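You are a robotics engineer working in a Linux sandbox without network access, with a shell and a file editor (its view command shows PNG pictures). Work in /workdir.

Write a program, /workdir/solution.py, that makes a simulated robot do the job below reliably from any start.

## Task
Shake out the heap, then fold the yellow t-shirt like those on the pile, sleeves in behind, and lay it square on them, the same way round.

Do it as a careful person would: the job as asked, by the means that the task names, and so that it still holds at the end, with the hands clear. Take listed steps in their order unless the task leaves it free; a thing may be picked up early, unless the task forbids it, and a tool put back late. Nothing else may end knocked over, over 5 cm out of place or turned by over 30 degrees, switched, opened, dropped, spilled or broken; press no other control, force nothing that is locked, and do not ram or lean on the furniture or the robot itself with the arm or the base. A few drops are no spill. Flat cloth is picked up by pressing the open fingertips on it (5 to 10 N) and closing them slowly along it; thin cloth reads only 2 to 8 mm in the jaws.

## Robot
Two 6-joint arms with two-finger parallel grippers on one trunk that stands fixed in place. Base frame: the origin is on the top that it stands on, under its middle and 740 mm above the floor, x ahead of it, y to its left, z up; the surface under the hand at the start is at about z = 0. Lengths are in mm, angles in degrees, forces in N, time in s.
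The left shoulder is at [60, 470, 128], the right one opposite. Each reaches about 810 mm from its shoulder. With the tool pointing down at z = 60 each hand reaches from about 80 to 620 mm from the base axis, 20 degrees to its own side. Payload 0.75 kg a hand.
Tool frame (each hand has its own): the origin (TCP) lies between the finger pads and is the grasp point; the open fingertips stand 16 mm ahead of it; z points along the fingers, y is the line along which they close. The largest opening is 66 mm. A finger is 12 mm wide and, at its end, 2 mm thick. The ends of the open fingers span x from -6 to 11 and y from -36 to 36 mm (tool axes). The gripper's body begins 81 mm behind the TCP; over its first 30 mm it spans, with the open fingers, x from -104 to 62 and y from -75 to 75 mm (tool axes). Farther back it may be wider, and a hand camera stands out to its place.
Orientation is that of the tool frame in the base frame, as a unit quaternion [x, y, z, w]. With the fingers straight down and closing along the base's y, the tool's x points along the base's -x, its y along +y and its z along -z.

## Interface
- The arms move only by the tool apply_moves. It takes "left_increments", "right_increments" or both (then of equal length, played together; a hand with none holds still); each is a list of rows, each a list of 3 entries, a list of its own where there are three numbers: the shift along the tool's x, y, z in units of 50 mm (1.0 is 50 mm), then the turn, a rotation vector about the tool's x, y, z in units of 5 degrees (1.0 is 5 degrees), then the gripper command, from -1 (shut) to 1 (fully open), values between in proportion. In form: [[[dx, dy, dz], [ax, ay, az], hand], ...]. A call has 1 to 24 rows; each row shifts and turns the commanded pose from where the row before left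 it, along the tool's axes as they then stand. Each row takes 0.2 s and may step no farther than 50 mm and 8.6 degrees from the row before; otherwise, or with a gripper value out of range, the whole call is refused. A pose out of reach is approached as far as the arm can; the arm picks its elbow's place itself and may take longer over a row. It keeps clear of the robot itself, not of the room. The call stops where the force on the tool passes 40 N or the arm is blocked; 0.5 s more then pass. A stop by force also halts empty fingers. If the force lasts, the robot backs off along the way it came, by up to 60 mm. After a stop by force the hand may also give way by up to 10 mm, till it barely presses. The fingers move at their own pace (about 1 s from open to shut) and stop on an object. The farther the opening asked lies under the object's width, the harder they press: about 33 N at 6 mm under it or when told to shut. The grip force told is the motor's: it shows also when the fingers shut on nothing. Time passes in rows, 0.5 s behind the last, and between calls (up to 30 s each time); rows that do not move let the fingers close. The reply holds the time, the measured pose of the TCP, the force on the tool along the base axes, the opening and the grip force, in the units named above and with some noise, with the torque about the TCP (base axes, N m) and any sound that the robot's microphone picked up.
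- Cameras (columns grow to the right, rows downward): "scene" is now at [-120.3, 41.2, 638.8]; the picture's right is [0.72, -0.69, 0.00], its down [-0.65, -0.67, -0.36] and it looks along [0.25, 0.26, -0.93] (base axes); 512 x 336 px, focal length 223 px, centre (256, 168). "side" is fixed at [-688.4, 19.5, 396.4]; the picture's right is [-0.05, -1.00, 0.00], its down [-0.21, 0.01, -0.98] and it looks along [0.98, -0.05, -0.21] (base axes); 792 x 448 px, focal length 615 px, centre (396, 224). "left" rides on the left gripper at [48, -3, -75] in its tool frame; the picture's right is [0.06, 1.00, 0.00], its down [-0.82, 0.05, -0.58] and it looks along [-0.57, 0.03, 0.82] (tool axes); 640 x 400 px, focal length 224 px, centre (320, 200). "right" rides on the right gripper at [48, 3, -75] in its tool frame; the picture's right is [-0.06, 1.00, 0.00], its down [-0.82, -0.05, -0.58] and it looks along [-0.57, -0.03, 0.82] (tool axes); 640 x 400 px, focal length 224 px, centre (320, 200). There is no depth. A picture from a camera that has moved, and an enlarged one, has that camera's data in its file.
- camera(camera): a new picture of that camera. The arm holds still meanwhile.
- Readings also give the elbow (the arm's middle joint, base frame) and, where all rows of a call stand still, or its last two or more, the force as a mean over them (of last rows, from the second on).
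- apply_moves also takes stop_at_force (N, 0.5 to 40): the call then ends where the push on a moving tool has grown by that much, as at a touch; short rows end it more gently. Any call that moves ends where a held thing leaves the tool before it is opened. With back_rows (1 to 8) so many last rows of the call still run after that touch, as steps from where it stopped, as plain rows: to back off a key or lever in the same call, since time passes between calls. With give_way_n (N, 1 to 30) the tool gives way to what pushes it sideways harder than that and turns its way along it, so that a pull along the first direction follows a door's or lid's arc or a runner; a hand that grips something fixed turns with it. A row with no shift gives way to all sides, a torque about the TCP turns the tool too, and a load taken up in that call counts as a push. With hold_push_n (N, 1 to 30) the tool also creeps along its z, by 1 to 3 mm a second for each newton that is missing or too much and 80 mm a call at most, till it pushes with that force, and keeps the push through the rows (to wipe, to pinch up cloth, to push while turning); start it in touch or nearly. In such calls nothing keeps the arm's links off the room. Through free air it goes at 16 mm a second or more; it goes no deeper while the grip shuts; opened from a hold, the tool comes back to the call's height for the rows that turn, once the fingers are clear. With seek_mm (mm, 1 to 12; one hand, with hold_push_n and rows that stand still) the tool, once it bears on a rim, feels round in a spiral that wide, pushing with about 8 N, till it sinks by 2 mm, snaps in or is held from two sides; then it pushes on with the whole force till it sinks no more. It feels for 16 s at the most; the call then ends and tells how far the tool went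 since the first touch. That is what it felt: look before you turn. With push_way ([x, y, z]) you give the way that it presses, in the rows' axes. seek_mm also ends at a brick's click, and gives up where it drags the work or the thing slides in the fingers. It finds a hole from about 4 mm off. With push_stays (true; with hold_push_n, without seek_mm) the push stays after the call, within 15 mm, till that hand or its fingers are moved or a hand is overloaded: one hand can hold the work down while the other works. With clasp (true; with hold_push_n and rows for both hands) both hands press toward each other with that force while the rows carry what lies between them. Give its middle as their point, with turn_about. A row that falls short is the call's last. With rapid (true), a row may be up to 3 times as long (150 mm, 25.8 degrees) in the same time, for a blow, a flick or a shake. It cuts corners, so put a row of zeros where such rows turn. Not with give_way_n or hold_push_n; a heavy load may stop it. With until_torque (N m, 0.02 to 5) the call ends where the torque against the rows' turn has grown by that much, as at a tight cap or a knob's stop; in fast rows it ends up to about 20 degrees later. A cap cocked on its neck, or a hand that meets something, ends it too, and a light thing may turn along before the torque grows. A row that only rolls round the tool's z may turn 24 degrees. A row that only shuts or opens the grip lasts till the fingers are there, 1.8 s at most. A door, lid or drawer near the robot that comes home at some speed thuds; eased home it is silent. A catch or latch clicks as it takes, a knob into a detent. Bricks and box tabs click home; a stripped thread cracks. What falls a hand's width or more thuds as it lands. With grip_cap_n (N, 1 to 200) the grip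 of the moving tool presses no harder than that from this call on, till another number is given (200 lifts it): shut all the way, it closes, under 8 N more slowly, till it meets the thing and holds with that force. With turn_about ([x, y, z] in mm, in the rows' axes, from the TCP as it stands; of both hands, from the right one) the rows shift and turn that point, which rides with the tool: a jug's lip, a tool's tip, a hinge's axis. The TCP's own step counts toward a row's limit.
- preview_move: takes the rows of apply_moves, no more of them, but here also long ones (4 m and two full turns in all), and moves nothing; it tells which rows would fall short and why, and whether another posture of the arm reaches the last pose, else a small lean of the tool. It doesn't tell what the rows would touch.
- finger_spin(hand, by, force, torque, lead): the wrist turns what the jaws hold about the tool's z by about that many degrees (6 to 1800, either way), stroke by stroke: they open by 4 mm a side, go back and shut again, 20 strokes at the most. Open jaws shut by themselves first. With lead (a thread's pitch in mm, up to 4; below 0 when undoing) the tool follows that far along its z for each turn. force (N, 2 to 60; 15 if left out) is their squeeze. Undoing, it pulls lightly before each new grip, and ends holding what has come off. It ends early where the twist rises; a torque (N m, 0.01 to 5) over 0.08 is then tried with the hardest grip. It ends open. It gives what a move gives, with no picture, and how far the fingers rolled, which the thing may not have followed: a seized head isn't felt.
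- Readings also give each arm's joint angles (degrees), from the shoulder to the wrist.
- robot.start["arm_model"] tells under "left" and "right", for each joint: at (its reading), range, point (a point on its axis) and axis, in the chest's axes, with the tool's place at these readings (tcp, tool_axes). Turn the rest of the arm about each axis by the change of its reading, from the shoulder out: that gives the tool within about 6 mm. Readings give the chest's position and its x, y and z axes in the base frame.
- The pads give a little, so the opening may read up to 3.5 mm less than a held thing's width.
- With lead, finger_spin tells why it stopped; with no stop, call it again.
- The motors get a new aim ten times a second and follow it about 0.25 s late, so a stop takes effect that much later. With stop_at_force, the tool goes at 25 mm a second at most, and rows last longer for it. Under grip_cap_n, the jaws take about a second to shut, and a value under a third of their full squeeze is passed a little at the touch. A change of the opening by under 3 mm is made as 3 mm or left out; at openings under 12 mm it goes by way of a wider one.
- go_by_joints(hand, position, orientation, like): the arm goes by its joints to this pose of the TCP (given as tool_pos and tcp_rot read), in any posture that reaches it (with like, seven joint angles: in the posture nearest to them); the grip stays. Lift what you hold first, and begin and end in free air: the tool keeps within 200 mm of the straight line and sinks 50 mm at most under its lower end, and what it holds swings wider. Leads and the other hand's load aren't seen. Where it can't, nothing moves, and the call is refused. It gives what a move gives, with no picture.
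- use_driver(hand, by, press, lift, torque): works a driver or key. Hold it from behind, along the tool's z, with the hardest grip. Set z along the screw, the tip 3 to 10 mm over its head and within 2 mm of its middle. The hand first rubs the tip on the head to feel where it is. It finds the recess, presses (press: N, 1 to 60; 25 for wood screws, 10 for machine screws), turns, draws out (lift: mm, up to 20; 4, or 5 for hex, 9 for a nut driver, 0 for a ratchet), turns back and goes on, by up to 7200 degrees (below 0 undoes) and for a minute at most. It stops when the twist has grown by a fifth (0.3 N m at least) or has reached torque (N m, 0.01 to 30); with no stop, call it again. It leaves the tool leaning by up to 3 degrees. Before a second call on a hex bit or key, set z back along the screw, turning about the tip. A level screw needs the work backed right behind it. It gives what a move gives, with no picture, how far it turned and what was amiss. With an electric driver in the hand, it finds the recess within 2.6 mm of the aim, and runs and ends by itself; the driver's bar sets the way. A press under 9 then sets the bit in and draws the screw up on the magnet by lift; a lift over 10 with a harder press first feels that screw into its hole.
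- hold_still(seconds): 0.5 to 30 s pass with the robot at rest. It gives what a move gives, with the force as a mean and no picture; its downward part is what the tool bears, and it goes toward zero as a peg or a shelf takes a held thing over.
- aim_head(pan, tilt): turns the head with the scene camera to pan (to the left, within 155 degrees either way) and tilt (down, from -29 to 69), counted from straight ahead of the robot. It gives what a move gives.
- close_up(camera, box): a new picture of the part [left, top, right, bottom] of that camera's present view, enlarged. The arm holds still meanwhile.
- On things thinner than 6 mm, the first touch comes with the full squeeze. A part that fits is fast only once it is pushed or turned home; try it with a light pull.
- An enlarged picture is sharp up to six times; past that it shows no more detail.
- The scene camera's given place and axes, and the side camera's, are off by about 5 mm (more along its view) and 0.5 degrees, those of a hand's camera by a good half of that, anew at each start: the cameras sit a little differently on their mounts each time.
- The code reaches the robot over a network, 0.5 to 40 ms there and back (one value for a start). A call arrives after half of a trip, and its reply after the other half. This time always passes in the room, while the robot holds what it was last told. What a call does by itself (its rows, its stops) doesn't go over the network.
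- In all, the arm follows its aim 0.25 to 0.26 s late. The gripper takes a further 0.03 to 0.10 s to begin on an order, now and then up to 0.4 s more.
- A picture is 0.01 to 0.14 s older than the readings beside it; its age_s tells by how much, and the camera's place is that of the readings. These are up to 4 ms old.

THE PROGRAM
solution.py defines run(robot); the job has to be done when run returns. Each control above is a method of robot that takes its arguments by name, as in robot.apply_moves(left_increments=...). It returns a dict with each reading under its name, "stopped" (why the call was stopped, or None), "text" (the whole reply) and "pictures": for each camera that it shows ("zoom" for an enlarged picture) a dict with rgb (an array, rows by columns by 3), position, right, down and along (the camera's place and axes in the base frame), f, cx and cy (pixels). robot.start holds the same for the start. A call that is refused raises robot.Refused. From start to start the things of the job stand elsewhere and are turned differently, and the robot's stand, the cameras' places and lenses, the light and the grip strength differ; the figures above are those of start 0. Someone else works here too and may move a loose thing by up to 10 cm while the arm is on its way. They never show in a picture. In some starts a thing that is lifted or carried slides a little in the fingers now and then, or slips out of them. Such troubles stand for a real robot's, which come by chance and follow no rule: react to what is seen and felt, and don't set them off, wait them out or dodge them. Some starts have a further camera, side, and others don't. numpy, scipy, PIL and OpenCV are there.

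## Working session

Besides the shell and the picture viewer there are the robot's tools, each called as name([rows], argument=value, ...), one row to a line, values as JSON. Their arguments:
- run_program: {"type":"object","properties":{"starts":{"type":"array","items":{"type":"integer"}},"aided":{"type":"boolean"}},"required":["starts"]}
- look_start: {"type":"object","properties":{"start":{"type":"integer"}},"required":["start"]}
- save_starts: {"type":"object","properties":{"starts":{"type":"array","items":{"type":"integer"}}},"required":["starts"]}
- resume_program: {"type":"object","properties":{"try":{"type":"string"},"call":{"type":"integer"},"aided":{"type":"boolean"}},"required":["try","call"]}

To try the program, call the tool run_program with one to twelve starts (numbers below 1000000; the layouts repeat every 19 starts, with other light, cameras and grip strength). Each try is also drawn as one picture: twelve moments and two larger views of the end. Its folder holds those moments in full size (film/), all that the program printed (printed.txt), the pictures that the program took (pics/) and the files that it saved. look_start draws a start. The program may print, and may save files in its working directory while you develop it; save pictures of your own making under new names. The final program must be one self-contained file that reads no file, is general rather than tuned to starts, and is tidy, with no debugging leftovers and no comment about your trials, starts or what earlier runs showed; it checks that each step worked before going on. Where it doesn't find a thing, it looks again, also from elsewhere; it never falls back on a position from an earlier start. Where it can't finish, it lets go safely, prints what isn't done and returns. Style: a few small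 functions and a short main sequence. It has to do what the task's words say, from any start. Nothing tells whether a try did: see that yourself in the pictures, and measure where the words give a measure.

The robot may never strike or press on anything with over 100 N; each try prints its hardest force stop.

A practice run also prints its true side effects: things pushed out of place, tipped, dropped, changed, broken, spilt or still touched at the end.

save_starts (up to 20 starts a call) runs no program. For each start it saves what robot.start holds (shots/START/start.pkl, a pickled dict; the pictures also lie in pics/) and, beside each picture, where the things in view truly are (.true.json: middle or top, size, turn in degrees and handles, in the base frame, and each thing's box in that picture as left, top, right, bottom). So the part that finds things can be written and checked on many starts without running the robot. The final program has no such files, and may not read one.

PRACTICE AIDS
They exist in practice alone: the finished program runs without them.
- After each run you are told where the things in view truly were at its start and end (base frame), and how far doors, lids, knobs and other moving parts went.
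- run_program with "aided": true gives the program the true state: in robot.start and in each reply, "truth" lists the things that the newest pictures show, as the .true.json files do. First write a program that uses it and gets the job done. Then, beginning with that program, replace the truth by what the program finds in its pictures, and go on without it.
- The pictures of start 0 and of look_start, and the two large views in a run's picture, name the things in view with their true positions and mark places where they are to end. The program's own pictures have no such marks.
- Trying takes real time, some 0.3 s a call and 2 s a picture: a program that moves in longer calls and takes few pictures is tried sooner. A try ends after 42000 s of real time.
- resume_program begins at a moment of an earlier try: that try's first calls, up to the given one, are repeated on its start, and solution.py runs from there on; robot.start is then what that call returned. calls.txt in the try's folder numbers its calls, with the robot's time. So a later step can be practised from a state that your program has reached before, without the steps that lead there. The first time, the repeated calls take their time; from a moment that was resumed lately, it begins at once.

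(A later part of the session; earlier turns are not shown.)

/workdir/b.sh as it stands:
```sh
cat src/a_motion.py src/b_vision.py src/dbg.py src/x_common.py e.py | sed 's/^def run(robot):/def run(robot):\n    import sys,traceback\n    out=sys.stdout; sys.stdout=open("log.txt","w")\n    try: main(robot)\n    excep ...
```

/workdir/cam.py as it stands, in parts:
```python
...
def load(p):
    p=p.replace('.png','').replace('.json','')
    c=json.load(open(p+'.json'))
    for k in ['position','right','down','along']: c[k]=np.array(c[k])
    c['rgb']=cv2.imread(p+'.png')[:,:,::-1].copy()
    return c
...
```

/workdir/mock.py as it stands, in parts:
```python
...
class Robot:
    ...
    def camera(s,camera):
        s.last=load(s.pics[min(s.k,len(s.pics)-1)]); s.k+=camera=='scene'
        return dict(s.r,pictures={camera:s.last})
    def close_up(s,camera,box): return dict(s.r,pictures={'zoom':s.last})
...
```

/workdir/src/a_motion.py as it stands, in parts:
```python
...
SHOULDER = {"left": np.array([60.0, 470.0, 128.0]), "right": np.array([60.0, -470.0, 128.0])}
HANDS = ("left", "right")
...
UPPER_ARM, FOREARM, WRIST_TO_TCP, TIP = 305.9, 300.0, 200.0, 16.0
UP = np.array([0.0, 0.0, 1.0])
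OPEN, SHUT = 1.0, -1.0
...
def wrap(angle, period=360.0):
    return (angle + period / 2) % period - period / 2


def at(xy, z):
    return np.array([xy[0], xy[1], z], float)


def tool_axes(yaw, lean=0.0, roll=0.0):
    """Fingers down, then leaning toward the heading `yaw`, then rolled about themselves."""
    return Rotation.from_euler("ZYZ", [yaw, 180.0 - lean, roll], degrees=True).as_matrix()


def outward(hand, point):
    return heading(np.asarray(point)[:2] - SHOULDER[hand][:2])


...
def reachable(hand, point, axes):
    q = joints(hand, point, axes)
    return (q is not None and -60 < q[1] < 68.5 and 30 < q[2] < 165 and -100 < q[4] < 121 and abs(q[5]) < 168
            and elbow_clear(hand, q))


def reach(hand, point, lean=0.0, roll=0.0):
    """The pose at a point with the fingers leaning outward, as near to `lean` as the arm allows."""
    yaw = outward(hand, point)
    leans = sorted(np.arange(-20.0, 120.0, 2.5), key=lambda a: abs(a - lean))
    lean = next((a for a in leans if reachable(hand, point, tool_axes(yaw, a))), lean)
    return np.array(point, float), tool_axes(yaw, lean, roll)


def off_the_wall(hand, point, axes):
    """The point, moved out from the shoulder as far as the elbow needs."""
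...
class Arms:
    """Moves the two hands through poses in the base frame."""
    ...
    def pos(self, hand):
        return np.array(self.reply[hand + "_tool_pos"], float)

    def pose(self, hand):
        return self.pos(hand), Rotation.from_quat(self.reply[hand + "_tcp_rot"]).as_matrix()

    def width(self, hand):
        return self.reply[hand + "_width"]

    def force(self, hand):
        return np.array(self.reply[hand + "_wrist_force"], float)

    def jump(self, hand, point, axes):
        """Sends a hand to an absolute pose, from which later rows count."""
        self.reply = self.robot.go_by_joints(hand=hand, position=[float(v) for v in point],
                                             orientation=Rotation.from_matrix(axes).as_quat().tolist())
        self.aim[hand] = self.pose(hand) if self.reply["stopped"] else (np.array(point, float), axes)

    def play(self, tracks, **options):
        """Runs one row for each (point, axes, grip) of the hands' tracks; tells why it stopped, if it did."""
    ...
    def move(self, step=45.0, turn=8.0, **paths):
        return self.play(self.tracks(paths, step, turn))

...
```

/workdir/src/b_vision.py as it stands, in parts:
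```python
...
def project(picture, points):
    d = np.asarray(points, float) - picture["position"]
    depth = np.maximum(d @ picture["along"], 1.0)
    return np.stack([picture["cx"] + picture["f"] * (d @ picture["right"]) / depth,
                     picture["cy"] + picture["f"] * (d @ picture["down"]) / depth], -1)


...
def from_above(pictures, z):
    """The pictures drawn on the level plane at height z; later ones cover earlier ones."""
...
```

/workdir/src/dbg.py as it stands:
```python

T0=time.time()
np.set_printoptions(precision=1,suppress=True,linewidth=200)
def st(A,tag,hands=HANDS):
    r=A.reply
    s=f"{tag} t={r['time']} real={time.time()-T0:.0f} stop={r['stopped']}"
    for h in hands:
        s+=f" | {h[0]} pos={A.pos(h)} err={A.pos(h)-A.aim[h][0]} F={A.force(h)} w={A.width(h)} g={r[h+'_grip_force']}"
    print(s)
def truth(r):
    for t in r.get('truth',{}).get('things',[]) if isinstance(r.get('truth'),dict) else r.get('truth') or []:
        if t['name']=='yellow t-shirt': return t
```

```bash
cd /workdir && cat mock.py g.py sh.py cam.py; ls runs; ls runs/007_start0 runs/007_start0/pics
```

```text
"""kinematic dry run of solution.py: no cloth, pictures from a folder"""
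import pickle,sys,numpy as np,importlib.util,json
from scipy.spatial.transform import Rotation as Ro
from cam import load
spec=importlib.util.spec_from_file_location('sol','solution.py'); S=importlib.util.module_from_spec(spec); spec.loader.exec_module(S)
class Robot:
    class Refused(Exception): pass
    def __init__(s,pics):
        s.start=pickle.load(open('shots/0/start.pkl','rb')); s.start['truth']=json.load(open('shots/0/pics/000_scene.true.json'))['things']
        s.r=dict(s.start); s.pics=pics; s.k=0
    def apply_moves(s,**k):
        s.r=dict(s.r)
        for h in ('left','right'):
            rows=k.get(h+'_increments')
            if not rows: continue
            p=np.array(s.r[h+'_tool_pos']); R=Ro.from_quat(s.r[h+'_tcp_rot']); m=3 if k.get('rapid') else 1
            for d,a,g in rows:
                assert np.linalg.norm(d)<=m and np.linalg.norm(a)*5<=8.6*m and -1<=g<=1,(d,a,g)
                p=p+R.apply(np.array(d)*50); R=R*Ro.from_rotvec(np.array(a)*5,degrees=True)
                q=S.joints(h,p,R.as_matrix())
                if q is None or q[1]>70 or q[4]>126 or q[4]<-105 or abs(q[5])>170 or abs(q[3])>60 or not S.elbow_clear(h,q): print('  !!',h,p,q)
            s.r[h+'_tool_pos']=list(p); s.r[h+'_tcp_rot']=list(R.as_quat()); s.r[h+'_width']=max(3,33*(g+1)); n=len(rows)
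        s.r['time']=round(s.r['time']+.5+.2*n,1)
        return s.r
    def go_by_joints(s,hand,position,orientation):
        s.r=dict(s.r); s.r[hand+'_tool_pos']=position; s.r[hand+'_tcp_rot']=orientation; return s.r
    def aim_head(s,**k): return s.r
    def hold_still(s,**k): return s.r
    def camera(s,camera):
        s.last=load(s.pics[min(s.k,len(s.pics)-1)]); s.k+=camera=='scene'
        return dict(s.r,pictures={camera:s.last})
    def close_up(s,camera,box): return dict(s.r,pictures={'zoom':s.last})
if __name__=='__main__': S.run(Robot(sys.argv[1:]))
import cv2,numpy as np,sys,glob
def grid(ims,n):
    h=max(i.shape[0] for i in ims); w=max(i.shape[1] for i in ims)
    ims=[cv2.copyMakeBorder(i,0,h-i.shape[0],0,w-i.shape[1],cv2.BORDER_CONSTANT) for i in ims]
    while len(ims)%n: ims.append(np.zeros_like(ims[0]))
    return np.vstack([np.hstack(ims[i:i+n]) for i in range(0,len(ims),n)])
if __name__=='__main__':
    out,n,sc=sys.argv[1],int(sys.argv[2]),float(sys.argv[3])
    ims=[]
    for f in sys.argv[4:]:
        im=cv2.imread(f); im=cv2.resize(im,None,fx=sc,fy=sc,interpolation=cv2.INTER_AREA if sc<1 else cv2.INTER_CUBIC)
        p=f.split('/'); lab=(p[1] if len(p)>2 else '')+' '+p[-1][:-4]
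        cv2.putText(im,lab,(3,13),0,0.45,(0,0,0),3);cv2.putText(im,lab,(3,13),0,0.45,(255,255,255),1); ims.append(im)
    cv2.imwrite(out,grid(ims,n))
"""python3 sh.py run starts names scale ncols : plan pictures cropped to the work zone"""
import sys,cv2,numpy as np,os,glob
from g import grid
run,starts,names,sc,n=sys.argv[1],sys.argv[2].split(','),sys.argv[3].split(','),float(sys.argv[4]),int(sys.argv[5])
if starts==['all']: starts=sorted([d.split('start')[-1] for d in glob.glob(f'runs/{run}_start*')],key=int)
ims=[]
for s in starts:
    for nm in names:
        for f in sorted(glob.glob(f'runs/{run}_start{s}/{nm}.png')) or [None]:
            if f is None and '*' in nm: continue
            im=cv2.imread(f)[30:370,30:410] if f else np.zeros((340,380,3),np.uint8)
            im=cv2.resize(im,None,fx=sc,fy=sc,interpolation=cv2.INTER_AREA)
            cv2.putText(im,f'{s} {os.path.basename(f or nm)[:-4]}',(3,13),0,0.45,(255,0,255),1); ims.append(im)
cv2.imwrite('v/a.png',grid(ims,n))
import json,numpy as np,cv2
def load(p):
    p=p.replace('.png','').replace('.json','')
    c=json.load(open(p+'.json'))
    for k in ['position','right','down','along']: c[k]=np.array(c[k])
    c['rgb']=cv2.imread(p+'.png')[:,:,::-1].copy()
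    return c
def ray(c,u,v): return c['along']+c['right']*(u-c['cx'])/c['f']+c['down']*(v-c['cy'])/c['f']
def hit(c,u,v,ax=2,val=0):
    d=ray(c,u,v); return c['position']+d*(val-c['position'][ax])/d[ax]
def proj(c,P):
    d=np.asarray(P,float)-c['position']; z=d@c['along']
    return np.stack([c['cx']+c['f']*(d@c['right'])/z,c['cy']+c['f']*(d@c['down'])/z],-1)
def top(c,z=0,s=2,x0=-200,x1=900,y0=-900,y1=900):
    X,Y=np.meshgrid(np.arange(x1,x0,-s),np.arange(y1,y0,-s),indexing='ij')
    uv=proj(c,np.stack([X,Y,np.full(X.shape,z)],-1)).astype(np.float32)
    return cv2.remap(c['rgb'],uv[...,0]-.5,uv[...,1]-.5,cv2.INTER_LINEAR)
002_start0
003_start0
004_start0
004_start1
004_start11
004_start4
005_start0
005_start1
005_start11
005_start17
005_start2
005_start3
005_start4
005_start5
005_start6
005_start7
005_start8
005_start9
006_start1
007_start0
007_start1
007_start11
007_start17
007_start18
007_start2
007_start3
007_start4
007_start5
007_start6
007_start7
007_start8
runs/007_start0:
calls.txt
film
film.png
flat.png
log.txt
pics
printed.txt
solution.py
spread0.png

runs/007_start0/pics:
000_left.json
000_left.png
000_right.json
000_right.png
000_scene.json
000_scene.png
000_side.json
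000_side.png
004_scene.json
004_scene.png
005_scene.json
005_scene.png
006_zoom.json
006_zoom.png
012_scene.json
012_scene.png
013_zoom.json
013_zoom.png
015_scene.json
015_scene.png
016_zoom.json
016_zoom.png
017_scene.json
017_scene.png
019_left.json
019_left.png
022_left.json
022_left.png
027_scene.json
027_scene.png
028_zoom.json
028_zoom.png
029_scene.json
029_scene.png
030_zoom.json
030_zoom.png
031_scene.json
031_scene.png
033_right.json
033_right.png
036_right.json
036_right.png
039_scene.json
039_scene.png
040_zoom.json
040_zoom.png
042_scene.json
042_scene.png
043_scene.json
043_scene.png
044_zoom.json
044_zoom.png
046_scene.json
046_scene.png
047_zoom.json
047_zoom.png
048_scene.json
048_scene.png
050_left.json
050_left.png
051_right.json
051_right.png
053_left.json
053_left.png
054_right.json
054_right.png
058_scene.json
058_scene.png
059_zoom.json
059_zoom.png
060_side.json
060_side.png
065_scene.json
065_scene.png
066_zoom.json
066_zoom.png
067_scene.json
067_scene.png
068_side.json
068_side.png
069_scene.json
069_scene.png
070_zoom.json
070_zoom.png
071_scene.json
071_scene.png
072_zoom.json
072_zoom.png
073_scene.json
073_scene.png
074_zoom.json
074_zoom.png
075_scene.json
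075_scene.png
076_zoom.json
076_zoom.png
```

```bash
cd /workdir && python3 sh.py 007 all 'spread*,fla*' 0.72 7; cat runs/007_start0/log.txt | cut -c1-260; cat shots/0/pics/000_scene.true.json
```

```text
{'rows': 7, 'opening': 0.8}
jump t=1.4 real=3 stop=None | l pos=[349.4 438.8 230.9] err=[-0.6 -1.2  0.9] F=[ 0.3 -0.6  5. ] w=66.0 g=0.0
jump t=2.4 real=4 stop=None | r pos=[ 332.8 -400.6  193.3] err=[ 2.8 -0.6 -6.7] F=[9.3 1.4 3.5] w=66.0 g=0.2
heap [113.3 155.9]
down t=7.3 real=29 stop=None | l pos=[113.4 156.2  82.2] err=[0.1 0.3 2.2] F=[ 0.3 -1.4  4.4] w=66.0 g=0.0
shut t=8.6 real=75 stop=None | l pos=[113.5 156.4  76. ] err=[0.2 0.5 0. ] F=[-0.5 -0.3  4. ] w=8.6 g=3.4
up t=10.9 real=151 stop=None | l pos=[198.7  90.  443.6] err=[-1.3  0.  -6.4] F=[ -3.4   9.4 -13.2] w=7.7 g=5.3
trailed t=14.1 real=275 stop=None | l pos=[483.7 349.1  40.7] err=[-6.3 -0.9 -4.3] F=[-10.4   2.3   2. ] w=7.5 g=5.0
rope 274.4886154287642 [302. 150.]
spots {'left': (array([308.6, 168.1]), 154.5223998929308)}
  true {'own_corners': [[388.0, 214.0, 7.0], [399.0, 298.0, 17.0], [360.0, 211.0, 1.0], [299.0, 154.0, 7.0]], 'neck': [271.0, 272.0, 3.0], 'lies_open': 0.24, 'top_z': 59.0}
down t=20.1 real=407 stop=None | l pos=[309.  166.3  17.2] err=[ 0.4 -1.8  4.4] F=[ 2.7 -2.  20.8] w=60.3 g=1.9
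  hand {'own_corners': [[387.0, 214.0, 6.0], [399.0, 298.0, 17.0], [360.0, 211.0, 1.0], [295.0, 155.0, 2.0]], 'neck': [271.0, 272.0, 2.0], 'lies_open': 0.24, 'top_z': 59.0}
STOP stopped in row 5 (left hand): the held thing left the tool; the commanded pose is now the measured one
pinch t=22.7 real=482 stop=stopped in row 5 (left hand): the held thing left the tool; the commanded pose is now the measured one | l pos=[303.  169.1  16.6] err=[0. 0. 0.] F=[ 0.4 -0.2 -0.5] w=31.7 g=0.0
up t=26.4 real=602 stop=None | l pos=[198.4  94.3 640.3] err=[-1.6  4.3  0.3] F=[ -1.4   7.2 -18.6] w=4.2 g=8.0
shake t=28.4 real=668 stop=None | l pos=[197.8  94.9 639.5] err=[-2.2  4.9 -0.5] F=[ -3.8   6.4 -16.7] w=4.2 g=8.2
trailed t=33.1 real=817 stop=None | l pos=[535.8 396.9  45.4] err=[-4.2 -3.1  0.4] F=[-12.6   1.7  -1.1] w=4.0 g=7.5
rope 518.906542645205 [148.  60.]
spots {'right': (array([160.1,  75.9]), 142.61497074551883)}
  true {'own_corners': [[224.0, 178.0, 13.0], [221.0, 11.0, 3.0], [163.0, 52.0, 15.0], [545.0, 394.0, 30.0]], 'neck': [405.0, 178.0, 13.0], 'lies_open': 0.43, 'top_z': 49.0}
down t=37.1 real=990 stop=None | r pos=[161.1  77.8  20.8] err=[ 1.   1.9 12.4] F=[ 1.3  5.7 21.5] w=58.3 g=0.1
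  hand {'own_corners': [[225.0, 178.0, 13.0], [221.0, 11.0, 3.0], [162.0, 53.0, 15.0], [546.0, 394.0, 30.0]], 'neck': [405.0, 178.0, 13.0], 'lies_open': 0.43, 'top_z': 49.0}
pinch t=41.9 real=1158 stop=None | r pos=[153.6  79.4  20. ] err=[-6.5  3.5  6.9] F=[ -5.  -14.3  11.1] w=3.1 g=33.1
D 500.0226994847334
spread t=44.8 real=1246 stop=None | l pos=[274.2 401.8 424.3] err=[ 4.2  1.8 -5.7] F=[ 0.9 -0.7 -5.3] w=4.0 g=7.8 | r pos=[272.9 -96.9 422. ] err=[ 2.9  3.1 -8. ] F=[ -5.9 -10.2 -15.2] w=2.9 g=33.0
shake t=46.4 real=1284 stop=None | l pos=[266.4 403.6 428.5] err=[-3.6  3.6 -1.5] F=[ -3.9  -1.3 -10.5] w=4.2 g=8.0 | r pos=[275.  -97.  421.6] err=[ 5.   3.  -8.4] F=[ -7.7  -9.1 -14.1] w=2.9 g=33.2
laid t=49.8 real=1383 stop=None | l pos=[553.2 397.3  45.2] err=[-6.8 -2.7  0.2] F=[-10.3  -0.3   1.4] w=4.0 g=8.0 | r pos=[ 553.4 -101.4   30.9] err=[ -6.6  -1.4 -14.1] F=[-16.  -10.9  -0.8] w=2.9 g=33.0
  true {'own_corners': [[264.0, 312.0, 2.0], [263.0, -1.0, 2.0], [552.0, -108.0, 25.0], [564.0, 393.0, 34.0]], 'neck': [493.0, 154.0, 2.0], 'lies_open': 0.68, 'top_z': 48.0}
corners [254. 318.] [258. -26.] area 54732
spots {'left': (array([262.9, 300.7]), 40.08001292061576), 'right': (array([272.9, -11.2]), 146.91531449777537)}
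  true {'own_corners': [[264.0, 312.0, 2.0], [263.0, -1.0, 2.0], [584.0, -105.0, 4.0], [574.0, 407.0, 5.0]], 'neck': [492.0, 156.0, 2.0], 'lies_open': 0.71, 'top_z': 31.0}
down t=54.9 real=1465 stop=None | l pos=[264.3 299.9  18.7] err=[ 1.4 -0.8  5.9] F=[ 1.2 -1.   5.3] w=59.0 g=0.0 | r pos=[274.9 -10.1  20. ] err=[ 2.   1.1 10. ] F=[ 2.5  2.7 22.1] w=58.5 g=0.0
  hand {'own_corners': [[264.0, 312.0, 2.0], [264.0, 1.0, 1.0], [584.0, -105.0, 4.0], [574.0, 407.0, 5.0]], 'neck': [492.0, 156.0, 2.0], 'lies_open': 0.71, 'top_z': 28.0}
  hand {'own_corners': [[264.0, 312.0, 2.0], [264.0, 1.0, 1.0], [584.0, -105.0, 4.0], [574.0, 407.0, 5.0]], 'neck': [492.0, 156.0, 2.0], 'lies_open': 0.71, 'top_z': 28.0}
STOP stopped in row 4 (left hand): the held thing left the tool; the commanded pose is now the measured one
pinch t=57.1 real=1522 stop=stopped in row 4 (left hand): the held thing left the tool; the commanded pose is now the measured one | l pos=[266.1 298.7  16.9] err=[0. 0. 0.] F=[-2.4  0.   6.6] w=38.1 g=0.0 | r pos=[270.1  -7.7  20.1] err=[0. 0. 0.] F=[0.7 0.3 
D 311.44281685169256
HH t=60.4 real=1577 stop=None | l pos=[276.8 272.2 518.9] err=[-3.5  1.8 -1.1] F=[ -4.7   5.3 -15.7] w=0.0 g=26.1 | r pos=[197.9 -38.5 524.1] err=[-1.8 -8.1  4.1] F=[ -3.2 -10.5 -16.8] w=0.0 g=0.3
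shake t=62.1 real=1581 stop=None | l pos=[278.3 271.8 519. ] err=[-2.   1.4 -1. ] F=[ -3.5   5.  -14.5] w=0.0 g=25.3 | r pos=[195.2 -36.1 522.2] err=[-4.5 -5.7  2.2] F=[ -2.3 -10.7 -14.6] w=0.0 g=0.0
  true {'own_corners': [[264.0, 314.0, 2.0], [272.0, -9.0, 2.0], [582.0, -104.0, 5.0], [571.0, 408.0, 5.0]], 'neck': [491.0, 156.0, 2.0], 'lies_open': 0.71, 'top_z': 32.0}
laid t=66.0 real=1606 stop=None | l pos=[592.8 249.2  25.5] err=[-3.   3.1  0.5] F=[-13.    6.1  -0.5] w=0.0 g=25.8 | r pos=[460.3 -35.6  27.8] err=[-3.9  0.5  2.8] F=[-10.5 -11.8   0.1] w=0.0 g=0.0
park t=71.5 real=1661 stop=None | l pos=[353.8 437.7 224.9] err=[ 3.8 -2.3 -5.1] F=[ 8.4 -1.5  3.3] w=33.0 g=0.1 | r pos=[ 333.5 -396.4  195.8] err=[ 3.5  3.6 -4.2] F=[8.4 2.6 2.3] w=33.0 g=0.0
flat {'own_corners': [[264.0, 314.0, 2.0], [272.0, -9.0, 2.0], [582.0, -104.0, 5.0], [571.0, 408.0, 5.0]], 'neck': [491.0, 156.0, 2.0], 'lies_open': 0.71, 'top_z': 32.0}
{"time_s": 0.0, "things": [{"name": "yellow t-shirt", "centre": [129.0, 162.0, 36.0], "corners": [[23.0, 187.0, 12.0], [161.0, 49.0, 7.0], [227.0, 132.0, 2.0], [66.0, 262.0, 10.0]], "top_z": 132.0, "own_corners": [[56.0, 166.0, 3.0], [141.0, 183.0, 20.0], [145.0, 61.0, 1.0], [75.0, 239.0, 1.0]], "lies_open": 0.17, "neck": [221.0, 114.0, 3.0], "box": [249, 137, 321, 193]}, {"name": "folded yellow t-shirt", "centre": [76.0, -247.0, 31.0], "size": [215.0, 244.0, 21.0], "yaw": -95.0, "tilt": 0, "foot_top_z": [21.0, 41.0], "box": [337, 228, 453, 336]}, {"name": "folded yellow t-shirt", "centre": [85.0, -249.0, 10.0], "size": [215.0, 244.0, 21.0], "yaw": -97.0, "tilt": 0, "foot_top_z": [-2.0, 22.0], "box": [334, 226, 393, 285]}]}
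```

View /workdir/v/a.png

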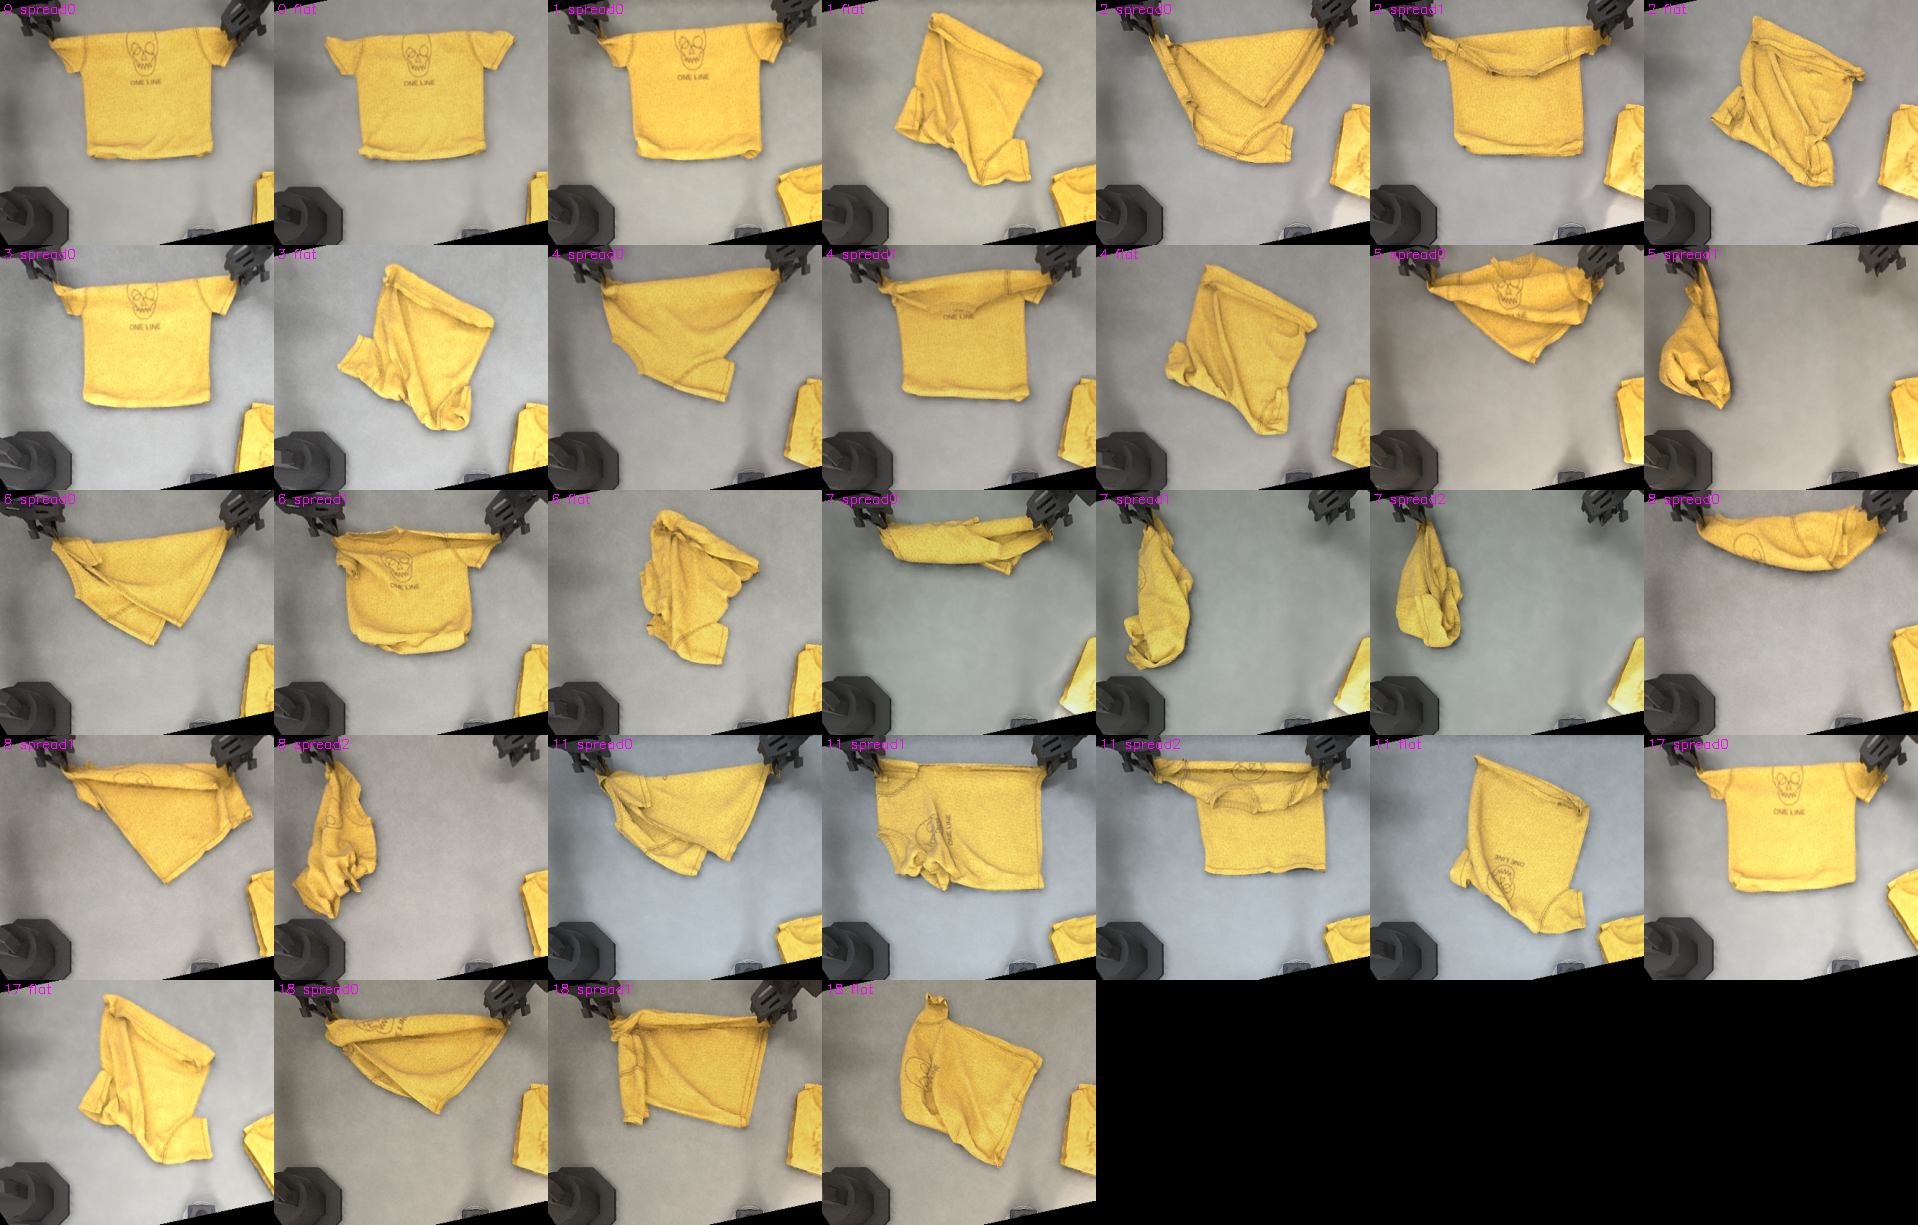

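View /workdir/runs/007_start0/film.png

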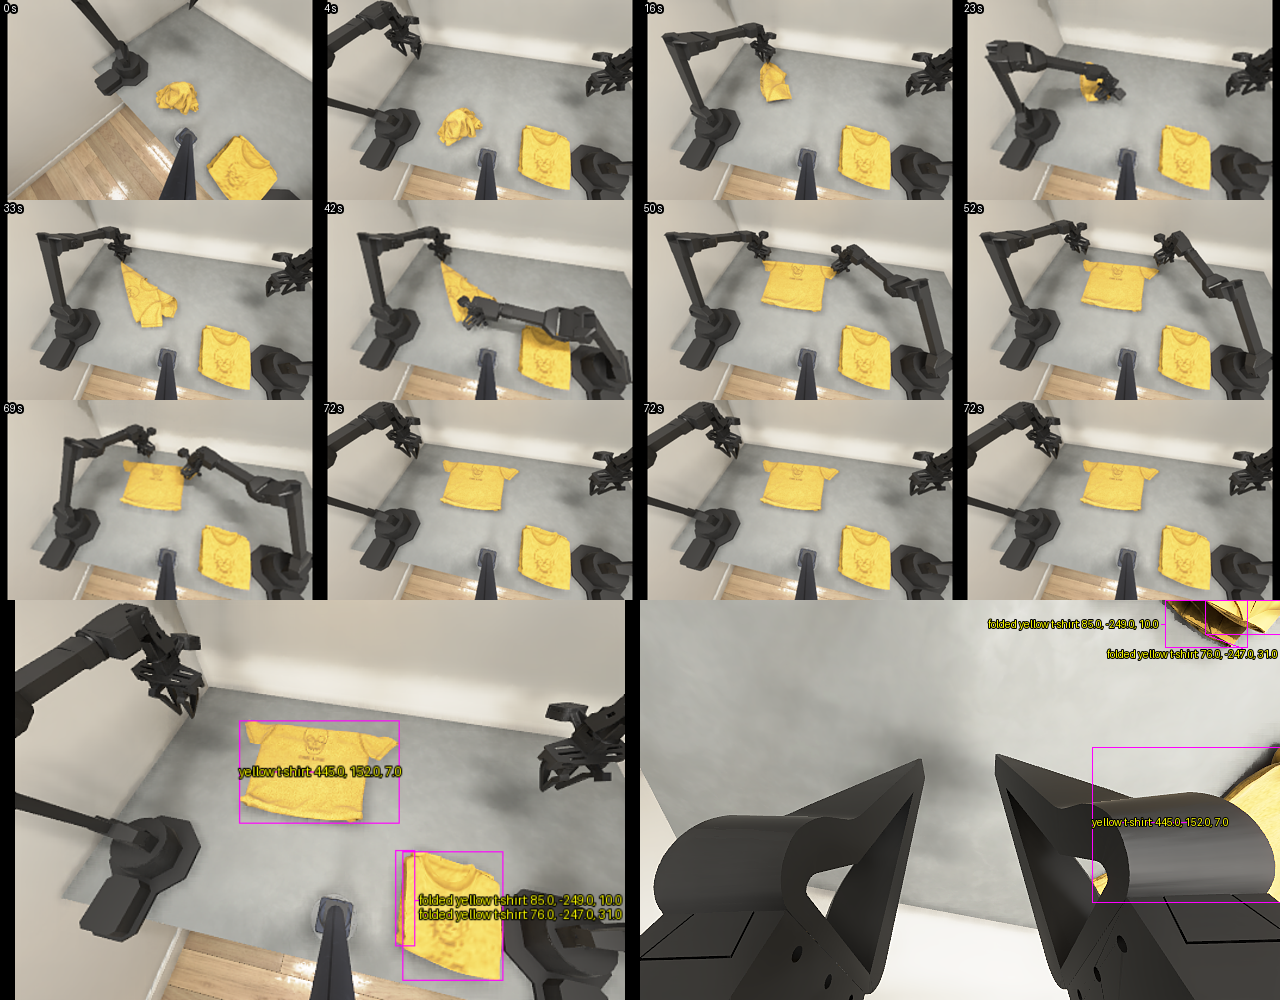

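```bash
cd /workdir && cut -c1-110 runs/007_start1/calls.txt | sed -n 36,66p; cut -c1-250 runs/007_start1/log.txt | tail -18; python3 -c "
import json,numpy as np
for s in range(19):
    T=json.load(open(f'shots/{s}/pics/000_scene.true.json'))['things']+json.load(open(f'shots/{s}/pics/000_side.true.json'))['things']
    t=[t for t in T if t['name'].startswith('folded') and t['centre'][2]>25][0]
    c=np.array(t['centre'][:2]); a=np.radians(t['yaw']+90); u=np.array([np.cos(a),np.sin(a)]); v=np.array([-u[1],u[0]])
    print(s,c,t['yaw']+90,'NL',(c-122*u+107*v).round(),'FL',(c+122*u+107*v).round(),'NR',(c-122*u-107*v).round(),'FR',(c+122*u-107*v).round())
"
```

```text
36 48.7 s close_up
37 52.1 s apply_moves
38 52.1 s camera
39 52.1 s camera
40 52.1 s close_up
41 54.3 s apply_moves
42 54.4 s camera
43 54.4 s close_up
44 54.5 s camera
45 57.0 s apply_moves
46 57.0 s camera
47 57.1 s camera
48 59.4 s apply_moves
49 59.4 s camera
50 59.4 s camera
51 62.8 s apply_moves
52 64.5 s apply_moves
53 64.5 s camera
54 64.5 s close_up
55 64.6 s camera
56 68.3 s apply_moves
57 70.2 s apply_moves
58 72.6 s apply_moves
59 72.6 s camera
60 72.6 s close_up
61 72.7 s camera
62 72.7 s camera
63 72.8 s camera
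64 72.8 s close_up
65 72.8 s camera
66 72.8 s close_up
spread t=47.1 real=1304 stop=None | l pos=[277.5 395.6 421.7] err=[ 7.5 -1.7 -8.3] F=[ 0.8 -1.  -6.9] w=2.9 g=12.2 | r pos=[271.1 -93.9 420.5] err=[ 1.1  3.4 -9.5] F=[ -6.6  -9.3 -13.9] w=3.7 g=33.4
shake t=48.7 real=1340 stop=None | l pos=[269.  397.9 425.4] err=[-1.   0.6 -4.6] F=[ -4.2   0.  -10.3] w=2.9 g=11.9 | r pos=[269.9 -96.5 425. ] err=[-0.1  0.8 -5. ] F=[ -6.   -9.7 -14.2] w=3.7 g=32.8
laid t=52.1 real=1421 stop=None | l pos=[551.8 396.7  41.3] err=[-8.2 -0.6 -3.7] F=[-10.7   1.5   0. ] w=2.9 g=12.0 | r pos=[552.8 -97.6  36. ] err=[-7.2 -0.3 -9. ] F=[-16.5 -10.6  -2.5] w=3.5 g=33.2
  true {'own_corners': [[257.0, 295.0, 1.0], [252.0, -8.0, 2.0], [550.0, -105.0, 28.0], [569.0, 386.0, 31.0]], 'neck': [480.0, 140.0, 2.0], 'lies_open': 0.69, 'top_z': 44.0}
corners [252. 308.] [258. -30.] area 55732
spots {'left': (array([266.2, 296.2]), 37.74281171075352), 'right': (array([269.1, -13.4]), 146.15277219872613)}
  true {'own_corners': [[257.0, 295.0, 2.0], [252.0, -8.0, 2.0], [575.0, -113.0, 10.0], [571.0, 399.0, 10.0]], 'neck': [480.0, 139.0, 2.0], 'lies_open': 0.72, 'top_z': 39.0}
down t=57.0 real=1512 stop=None | l pos=[267.9 296.7  19.4] err=[1.7 0.5 6.6] F=[-2.   2.6 26.8] w=45.9 g=0.2 | r pos=[270.1 -13.7  17.9] err=[ 1.  -0.3  7.7] F=[ 1.1  4.4 19.4] w=46.6 g=0.1
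  hand {'own_corners': [[258.0, 298.0, 1.0], [252.0, -8.0, 2.0], [575.0, -113.0, 10.0], [571.0, 399.0, 10.0]], 'neck': [480.0, 139.0, 2.0], 'lies_open': 0.72, 'top_z': 31.0}
  hand {'own_corners': [[258.0, 298.0, 1.0], [252.0, -8.0, 2.0], [575.0, -113.0, 10.0], [571.0, 399.0, 10.0]], 'neck': [480.0, 139.0, 2.0], 'lies_open': 0.72, 'top_z': 31.0}
pinch t=59.4 real=1603 stop=None | l pos=[264.8 296.2  19.2] err=[-1.4  0.   1.1] F=[-3.6  2.4  5.1] w=4.5 g=33.2 | r pos=[270.  -14.1  16.3] err=[ 0.9 -0.7  0.7] F=[2.9 3.3 9.2] w=4.2 g=32.8
D 315.3571168831158
HH t=62.8 real=1697 stop=None | l pos=[281.  270.5 517.6] err=[ 0.2 -1.8 -2.4] F=[ -4.8   5.2 -18.2] w=4.5 g=32.8 | r pos=[200.7 -29.8 513.4] err=[ 1.5  2.5 -6.6] F=[ -2.4 -11.4 -18.6] w=4.0 g=33.0
shake t=64.5 real=1741 stop=None | l pos=[280.8 269.6 514.6] err=[-0.  -2.7 -5.4] F=[ -4.9   5.2 -16.2] w=4.5 g=33.1 | r pos=[200.2 -30.  511.8] err=[ 1.   2.3 -8.2] F=[ -3.6  -9.6 -15.9] w=4.0 g=33.2
  true {'own_corners': [[281.0, 269.0, 498.0], [195.0, -15.0, 497.0], [137.0, -37.0, 183.0], [266.0, 234.0, 190.0]], 'neck': [287.0, 140.0, 108.0], 'lies_open': 0.13, 'top_z': 529.0}
laid t=68.3 real=1842 stop=None | l pos=[590.5 247.5  20.3] err=[-6.1 -0.4 -4.7] F=[-15.5   5.3   3.4] w=4.5 g=32.8 | r pos=[457.7 -39.   21.2] err=[-5.7 -1.1 -3.8] F=[ -9.9 -10.1   3.2] w=4.0 g=33.1
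park t=72.6 real=1905 stop=None | l pos=[355.9 437.  222.6] err=[ 5.9 -3.  -7.4] F=[ 9.5 -0.3  2.8] w=33.4 g=0.1 | r pos=[ 335.  -397.2  194.8] err=[ 5.   2.8 -5.2] F=[8.3 3.3 3. ] w=33.0 g=0.1
flat {'own_corners': [[588.0, 250.0, 13.0], [462.0, -35.0, 9.0], [175.0, -14.0, 8.0], [309.0, 290.0, 24.0]], 'neck': [274.0, 158.0, 2.0], 'lies_open': 0.62, 'top_z': 39.0}
0 [  76. -247.] -5.0 NL [ -36. -130.] FL [ 207. -151.] NR [ -55. -343.] FR [ 188. -364.]
1 [  97. -203.] 17.0 NL [ -51. -136.] FL [182. -65.] NR [  12. -341.] FR [ 245. -270.]
2 [ 236. -209.] -13.0 NL [141. -77.] FL [ 379. -132.] NR [  93. -286.] FR [ 331. -341.]
3 [ 105. -199.] -11.0 NL [  6. -71.] FL [ 245. -117.] NR [ -35. -281.] FR [ 204. -327.]
4 [ 161. -214.] -14.0 NL [ 69. -81.] FL [ 305. -140.] NR [  17. -288.] FR [ 253. -347.]
5 [ 178. -237.] 7.0 NL [  44. -146.] FL [ 286. -116.] NR [  70. -358.] FR [ 312. -328.]
6 [ 124. -218.] -11.0 NL [ 25. -90.] FL [ 264. -136.] NR [ -16. -300.] FR [ 223. -346.]
7 [ 134. -231.] -26.0 NL [ 71. -81.] FL [ 291. -188.] NR [ -23. -274.] FR [ 197. -381.]
8 [ 179. -234.] 11.0 NL [  39. -152.] FL [ 278. -106.] NR [  80. -362.] FR [ 319. -316.]
9 [ 183. -229.] -5.0 NL [  71. -112.] FL [ 314. -133.] NR [  52. -325.] FR [ 295. -346.]
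10 [ 191. -227.] 1.0 NL [  67. -122.] FL [ 311. -118.] NR [  71. -336.] FR [ 315. -332.]Traceback (most recent call last):
  File "<string>", line 5, in <module>
    t=[t for t in T if t['name'].startswith('folded') and t['centre'][2]>25][0]
      ~~~~~~~~~~~~~~~~~~~~~~~~~~~~~~~~~~~~~~~~~~~~~~~~~~~~~~~~~~~~~~~~~~~~~~^^^
IndexError: list index out of range
```

```bash
cd /workdir
cat > src/x_common.py <<'EOF'
def shot(robot,tag,cams=('scene',)):
    t=None
    for c in cams: t=truth(robot.camera(camera=c)) or t
    print(tag, t and {k:t[k] for k in ('own_corners','neck','lies_open','top_z')}); return t
def zoom(robot,pts,cam='scene'):
    pic=robot.camera(camera=cam)['pictures'][cam]
    uv=project(pic,np.array(pts,float)); h,w=pic['rgb'].shape[:2]
    lo=np.maximum(uv.min(0),0); hi=np.minimum(uv.max(0),[w,h])
    return robot.close_up(camera=cam,box=[int(v) for v in (*lo,*hi)])['pictures']['zoom']
def zbox(robot,x0,x1,y0,y1,cam='scene',z=0,name=None):
    p=zoom(robot,[(x,y,zz) for x in (x0,x1) for y in (y0,y1) for zz in (0,z)],cam)
    if name: cv2.imwrite(name+'.png',p['rgb'][...,::-1])
    return p
def down_axes(h,p,closing,zs=(-8,80)):
    """tool axes with y level along `closing` (heading), leaning about y as needed; turns toward the natural direction when needed"""
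    yaw=outward(h,p); want=wrap(closing-90-yaw,180)
    for frac in (1,.75,.5,.25,0):
        for lean in range(0,41 if frac else 61,5):
            R=tool_axes(yaw+want*frac,lean)
            if all(reachable(h,at(p,z)-R[:,2]*TIP,R) for z in zs):
                if frac<1 or lean: print('   axes',h,'frac',frac,'lean',lean)
                return R
    return R
def tipat(p,z,R): return at(p,z)-R[:,2]*TIP,R
def stiff(h,p): return min(1.6,2.7e5/np.sum((np.array(p[:2])-SHOULDER[h][:2])**2))
def pinch(A,spots,opening=0.4,push=11,R=None,pics=None):
    R=R or {h:down_axes(h,p,c) for h,(p,c) in spots.items()}
    for h in spots: A.grip[h]=opening
    A.move(**{h:[tipat(p,z,R[h]) for z in (70,28,10,1)] for h,(p,c) in spots.items()}); st(A,'down',spots)
    if pics:
        for h in spots: cv2.imwrite(f'{pics}_{h}0.png',A.robot.camera(camera=h)['pictures'][h]['rgb'][...,::-1])
    T={}
    for h,(p,c) in spots.items():
        f=A.force(h)[2]
        d=np.clip((push-f)/stiff(h,p),-6,12)+(3 if f<6 else 0)
        T[h]=[(A.aim[h][0]-UP*(d+0.3*i),R[h],g) for i,g in enumerate([opening]*2+[-1]*4)]
    if A.play(T): A.play({h:[(A.aim[h][0]-UP*(3+0.3*i),R[h],SHUT) for i in range(4)] for h in spots})
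    st(A,'pinch',spots)
    if pics:
        for h in spots: cv2.imwrite(f'{pics}_{h}1.png',A.robot.camera(camera=h)['pictures'][h]['rgb'][...,::-1])
    return all(A.width(h)>0.6 for h in spots)
def release(A,hands,opening=0.0,up=70):
    T={}
    for h in hands:
        p,R=A.aim[h]; T[h]=[(p+UP*z,R,opening) for z in (.3,.6,4,25,up)]
    A.play(T)
PARK={'left':reach('left',(350,440,230)),'right':reach('right',(330,-400,200))}
def park(A,hands=HANDS): A.move(**{h:[PARK[h]] for h in hands})
def vec(th): return np.array([math.cos(math.radians(th)),math.sin(math.radians(th))])
def both(c,th,z,lean,D):
    v=vec(th+90); c=np.array(c,float)
    return {'left':reach('left',at(c+v*D/2,z),lean),'right':reach('right',at(c-v*D/2,z),lean)}
def go(A,*W,**k): return A.move(**{h:[w[h] for w in W] for h in W[0]},**k)
def lifted(A,hands,dz): return {h:(A.aim[h][0]+UP*dz,None) for h in hands}
def shake(A,hands,amp=80,n=2):
    A.play({h:[(off_the_wall(h,A.aim[h][0]+UP*z,A.aim[h][1]),A.aim[h][1],SHUT) for z in (-amp,0)*n] for h in hands},rapid=True); st(A,'shake',hands)
def sync(A,dz=3):
    for h in HANDS: A.jump(h,A.pos(h)+UP*dz,A.pose(h)[1])
def plan(robot,name,box=(60,680,-160,520),z=4):
    zp=zbox(robot,*box); pl=from_above([zp],z); cv2.imwrite(name+'.png',pl[...,::-1]); shot(robot,name); return pl
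EOF
cat > e.py <<'EOF'
def run(robot):
    A=Arms(robot); sync(A)
    zbox(robot,220,330,230,340,name='c_l'); zbox(robot,220,330,-60,50,name='c_r')
    pinch(A,{'left':((258,298),40),'right':((256,-14),140)},opening=0.2,pics='p')
    D=np.linalg.norm(A.pos('left')-A.pos('right'))+5; print('D',D)
    go(A,lifted(A,HANDS,60),both((330,130),0,500,30,D)); st(A,'HH')
    shake(A,HANDS,60); zbox(robot,230,430,-130,370,z=520,name='hang'); shot(robot,'  true',('side',))
    # -x drag
    go(A,both((480,90),0,450,80,D),both((570,80),0,400,80,D),both((570,80),0,360,70,D),both((230,110),0,60,0,D),both((130,115),0,28,0,D)); st(A,'laid')
    plan(robot,'lay0')
    go(A,both((250,120),0,300,10,D),both((330,130),0,500,30,D)); shake(A,HANDS,60)
    # +x drag
    go(A,both((130,130),0,470,15,D),both((130,130),0,400,15,D),both((500,130),0,50,0,D),both((600,130),0,28,0,D)); st(A,'laid')
    plan(robot,'lay1')
EOF
sh b.sh && timeout 100 python3 mock.py runs/007_start1/pics/042_scene.png; cut -c1-200 log.txt
```

```text
down t=3.3 real=0 stop=None | l pos=[258. 298.  17.] err=[ 0.  0. -0.] F=[-0.5 -0.1  0. ] w=39.6 g=0.1 | r pos=[256. -14.  17.] err=[ 0.  0. -0.] F=[-0.6  0.5  0.6] w=39.6 g=0.2
pinch t=5.0 real=0 stop=None | l pos=[258.  298.    5.6] err=[ 0.  0. -0.] F=[-0.5 -0.1  0. ] w=3 g=0.1 | r pos=[256. -14.   3.] err=[ 0.  0. -0.] F=[-0.6  0.5  0.6] w=3 g=0.2
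D 317.0173610432474
HH t=7.9 real=0 stop=None | l pos=[330.  288.5 500. ] err=[0. 0. 0.] F=[-0.5 -0.1  0. ] w=3 g=0.1 | r pos=[330.  -28.5 500. ] err=[ 0.  0. -0.] F=[-0.6  0.5  0.6] w=3 g=0.2
shake t=9.2 real=0 stop=None | l pos=[330.  288.5 500. ] err=[0. 0. 0.] F=[-0.5 -0.1  0. ] w=3 g=0.1 | r pos=[330.  -28.5 500. ] err=[ 0.  0. -0.] F=[-0.6  0.5  0.6] w=3 g=0.2
  true {'own_corners': [[56.0, 166.0, 3.0], [141.0, 183.0, 20.0], [145.0, 61.0, 1.0], [75.0, 239.0, 1.0]], 'neck': [221.0, 114.0, 3.0], 'lies_open': 0.17, 'top_z': 132.0}
laid t=15.4 real=0 stop=None | l pos=[130.  273.5  28. ] err=[ 0.  0. -0.] F=[-0.5 -0.1  0. ] w=3 g=0.1 | r pos=[130.  -43.5  28. ] err=[-0. -0.  0.] F=[-0.6  0.5  0.6] w=3 g=0.2
lay0 {'own_corners': [[56.0, 166.0, 3.0], [141.0, 183.0, 20.0], [145.0, 61.0, 1.0], [75.0, 239.0, 1.0]], 'neck': [221.0, 114.0, 3.0], 'lies_open': 0.17, 'top_z': 132.0}
shake t=20.2 real=1 stop=None | l pos=[330.  288.5 500. ] err=[-0.  0. -0.] F=[-0.5 -0.1  0. ] w=3 g=0.1 | r pos=[330.  -28.5 500. ] err=[0. 0. 0.] F=[-0.6  0.5  0.6] w=3 g=0.2
laid t=25.3 real=1 stop=None | l pos=[600.  288.5  28. ] err=[-0.  0.  0.] F=[-0.5 -0.1  0. ] w=3 g=0.1 | r pos=[600.  -28.5  28. ] err=[-0.  0. -0.] F=[-0.6  0.5  0.6] w=3 g=0.2
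lay1 {'own_corners': [[56.0, 166.0, 3.0], [141.0, 183.0, 20.0], [145.0, 61.0, 1.0], [75.0, 239.0, 1.0]], 'neck': [221.0, 114.0, 3.0], 'lies_open': 0.17, 'top_z': 132.0}
```

resume_program(try="007_start1", call=43, aided=true)

```text
start 1: the program ran to its end; ended at 87 s after 28 calls; force stops 0; side effects: class tee is still touched; picture: runs/008_start1/film.png
truly, at the start (base frame, mm): yellow t-shirt middle [79.0, 212.0, 36.0], its own corners (two of the hem, then the upper outer ends) [[6.0, 216.0, 3.0], [91.0, 233.0, 20.0], [95.0, 111.0, 1.0], [25.0, 289.0, 1.0]], the middle of its top edge [171.0, 164.0, 3.0], 17% lying open; folded yellow t-shirt middle [97.0, -203.0, 31.0], turned -73.0 degrees; folded yellow t-shirt middle [106.0, -190.0, 10.0], turned -76.0 degrees
truly, at the end (base frame, mm): yellow t-shirt middle [409.0, 118.0, 7.0], its own corners (two of the hem, then the upper outer ends) [[587.0, 286.0, 5.0], [597.0, -24.0, 6.0], [282.0, -124.0, 12.0], [288.0, 232.0, 25.0]], the middle of its top edge [187.0, 129.0, 2.0], 77% lying open
```

```bash
cd /workdir; cut -c1-250 runs/008_start1/log.txt; cd runs/008_start1; python3 ../../g.py ../../v/b.png 4 0.75 c_l.png c_r.png hang.png pics/*side.png p_*.png; cd ../..; python3 sh.py 008 1 'lay*' 1.6 2
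```

```text
down t=58.6 real=633 stop=None | l pos=[258.5 298.2  19. ] err=[0.5 0.2 2. ] F=[ 0.7  0.8 12.1] w=39.7 g=0.1 | r pos=[256.9 -14.8  17.6] err=[ 0.9 -0.8  0.6] F=[ 2.6  6.6 13.6] w=39.7 g=0.4
pinch t=65.2 real=736 stop=None | l pos=[257.4 296.7  18.5] err=[-0.6 -1.3  2.3] F=[-4.5  1.2 10.1] w=4.2 g=13.3 | r pos=[257.2 -15.1  16.6] err=[ 1.2 -1.1 -1.3] F=[ 0.4 -1.1  6.2] w=4.5 g=8.2
D 316.80585305603233
HH t=68.2 real=789 stop=None | l pos=[329.9 285.6 494.2] err=[-0.1 -2.8 -5.8] F=[ -6.4   3.2 -14.6] w=3.8 g=12.7 | r pos=[330.4 -26.6 490.1] err=[ 0.4  1.8 -9.9] F=[ -7.5 -10.8 -15.6] w=4.2 g=7.0
shake t=69.9 real=809 stop=None | l pos=[330.2 286.5 494.3] err=[ 0.2 -1.9 -5.7] F=[ -6.    5.3 -15.4] w=3.8 g=12.4 | r pos=[330.9 -26.8 492.6] err=[ 0.9  1.6 -7.4] F=[ -7.3 -10.9 -14.6] w=4.2 g=7.3
  true {'own_corners': [[333.0, 284.0, 480.0], [335.0, -10.0, 475.0], [306.0, -59.0, 137.0], [312.0, 304.0, 149.0]], 'neck': [365.0, 153.0, 67.0], 'lies_open': 0.14, 'top_z': 507.0}
laid t=76.2 real=889 stop=None | l pos=[131.7 274.4  23.8] err=[ 1.7  1.  -4.2] F=[ 3.2 -9.5 -1.9] w=3.8 g=11.6 | r pos=[133.3 -44.5  25.6] err=[ 3.3 -1.1 -2.4] F=[1.1 3.4 4.1] w=4.2 g=7.0
lay0 {'own_corners': [[128.0, 270.0, 6.0], [136.0, -50.0, 3.0], [462.0, -151.0, 10.0], [430.0, 262.0, 1.0]], 'neck': [503.0, 101.0, 2.0], 'lies_open': 0.81, 'top_z': 33.0}
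shake t=81.7 real=966 stop=None | l pos=[330.1 286.2 494.9] err=[ 0.1 -2.2 -5.1] F=[ -7.3   4.6 -15.3] w=3.8 g=11.7 | r pos=[330.5 -27.1 491.3] err=[ 0.5  1.3 -8.7] F=[ -6.6 -10.6 -15.5] w=4.2 g=6.8
laid t=86.8 real=1049 stop=None | l pos=[594.  285.9  22.9] err=[-6.  -2.5 -5.1] F=[-19.9   6.    2. ] w=3.8 g=11.2 | r pos=[594.1 -28.1  19. ] err=[-5.9  0.3 -9. ] F=[-17.6 -12.2   2. ] w=3.8 g=5.9
lay1 {'own_corners': [[587.0, 286.0, 5.0], [597.0, -24.0, 6.0], [282.0, -124.0, 12.0], [288.0, 232.0, 25.0]], 'neck': [187.0, 129.0, 2.0], 'lies_open': 0.77, 'top_z': 35.0}
```

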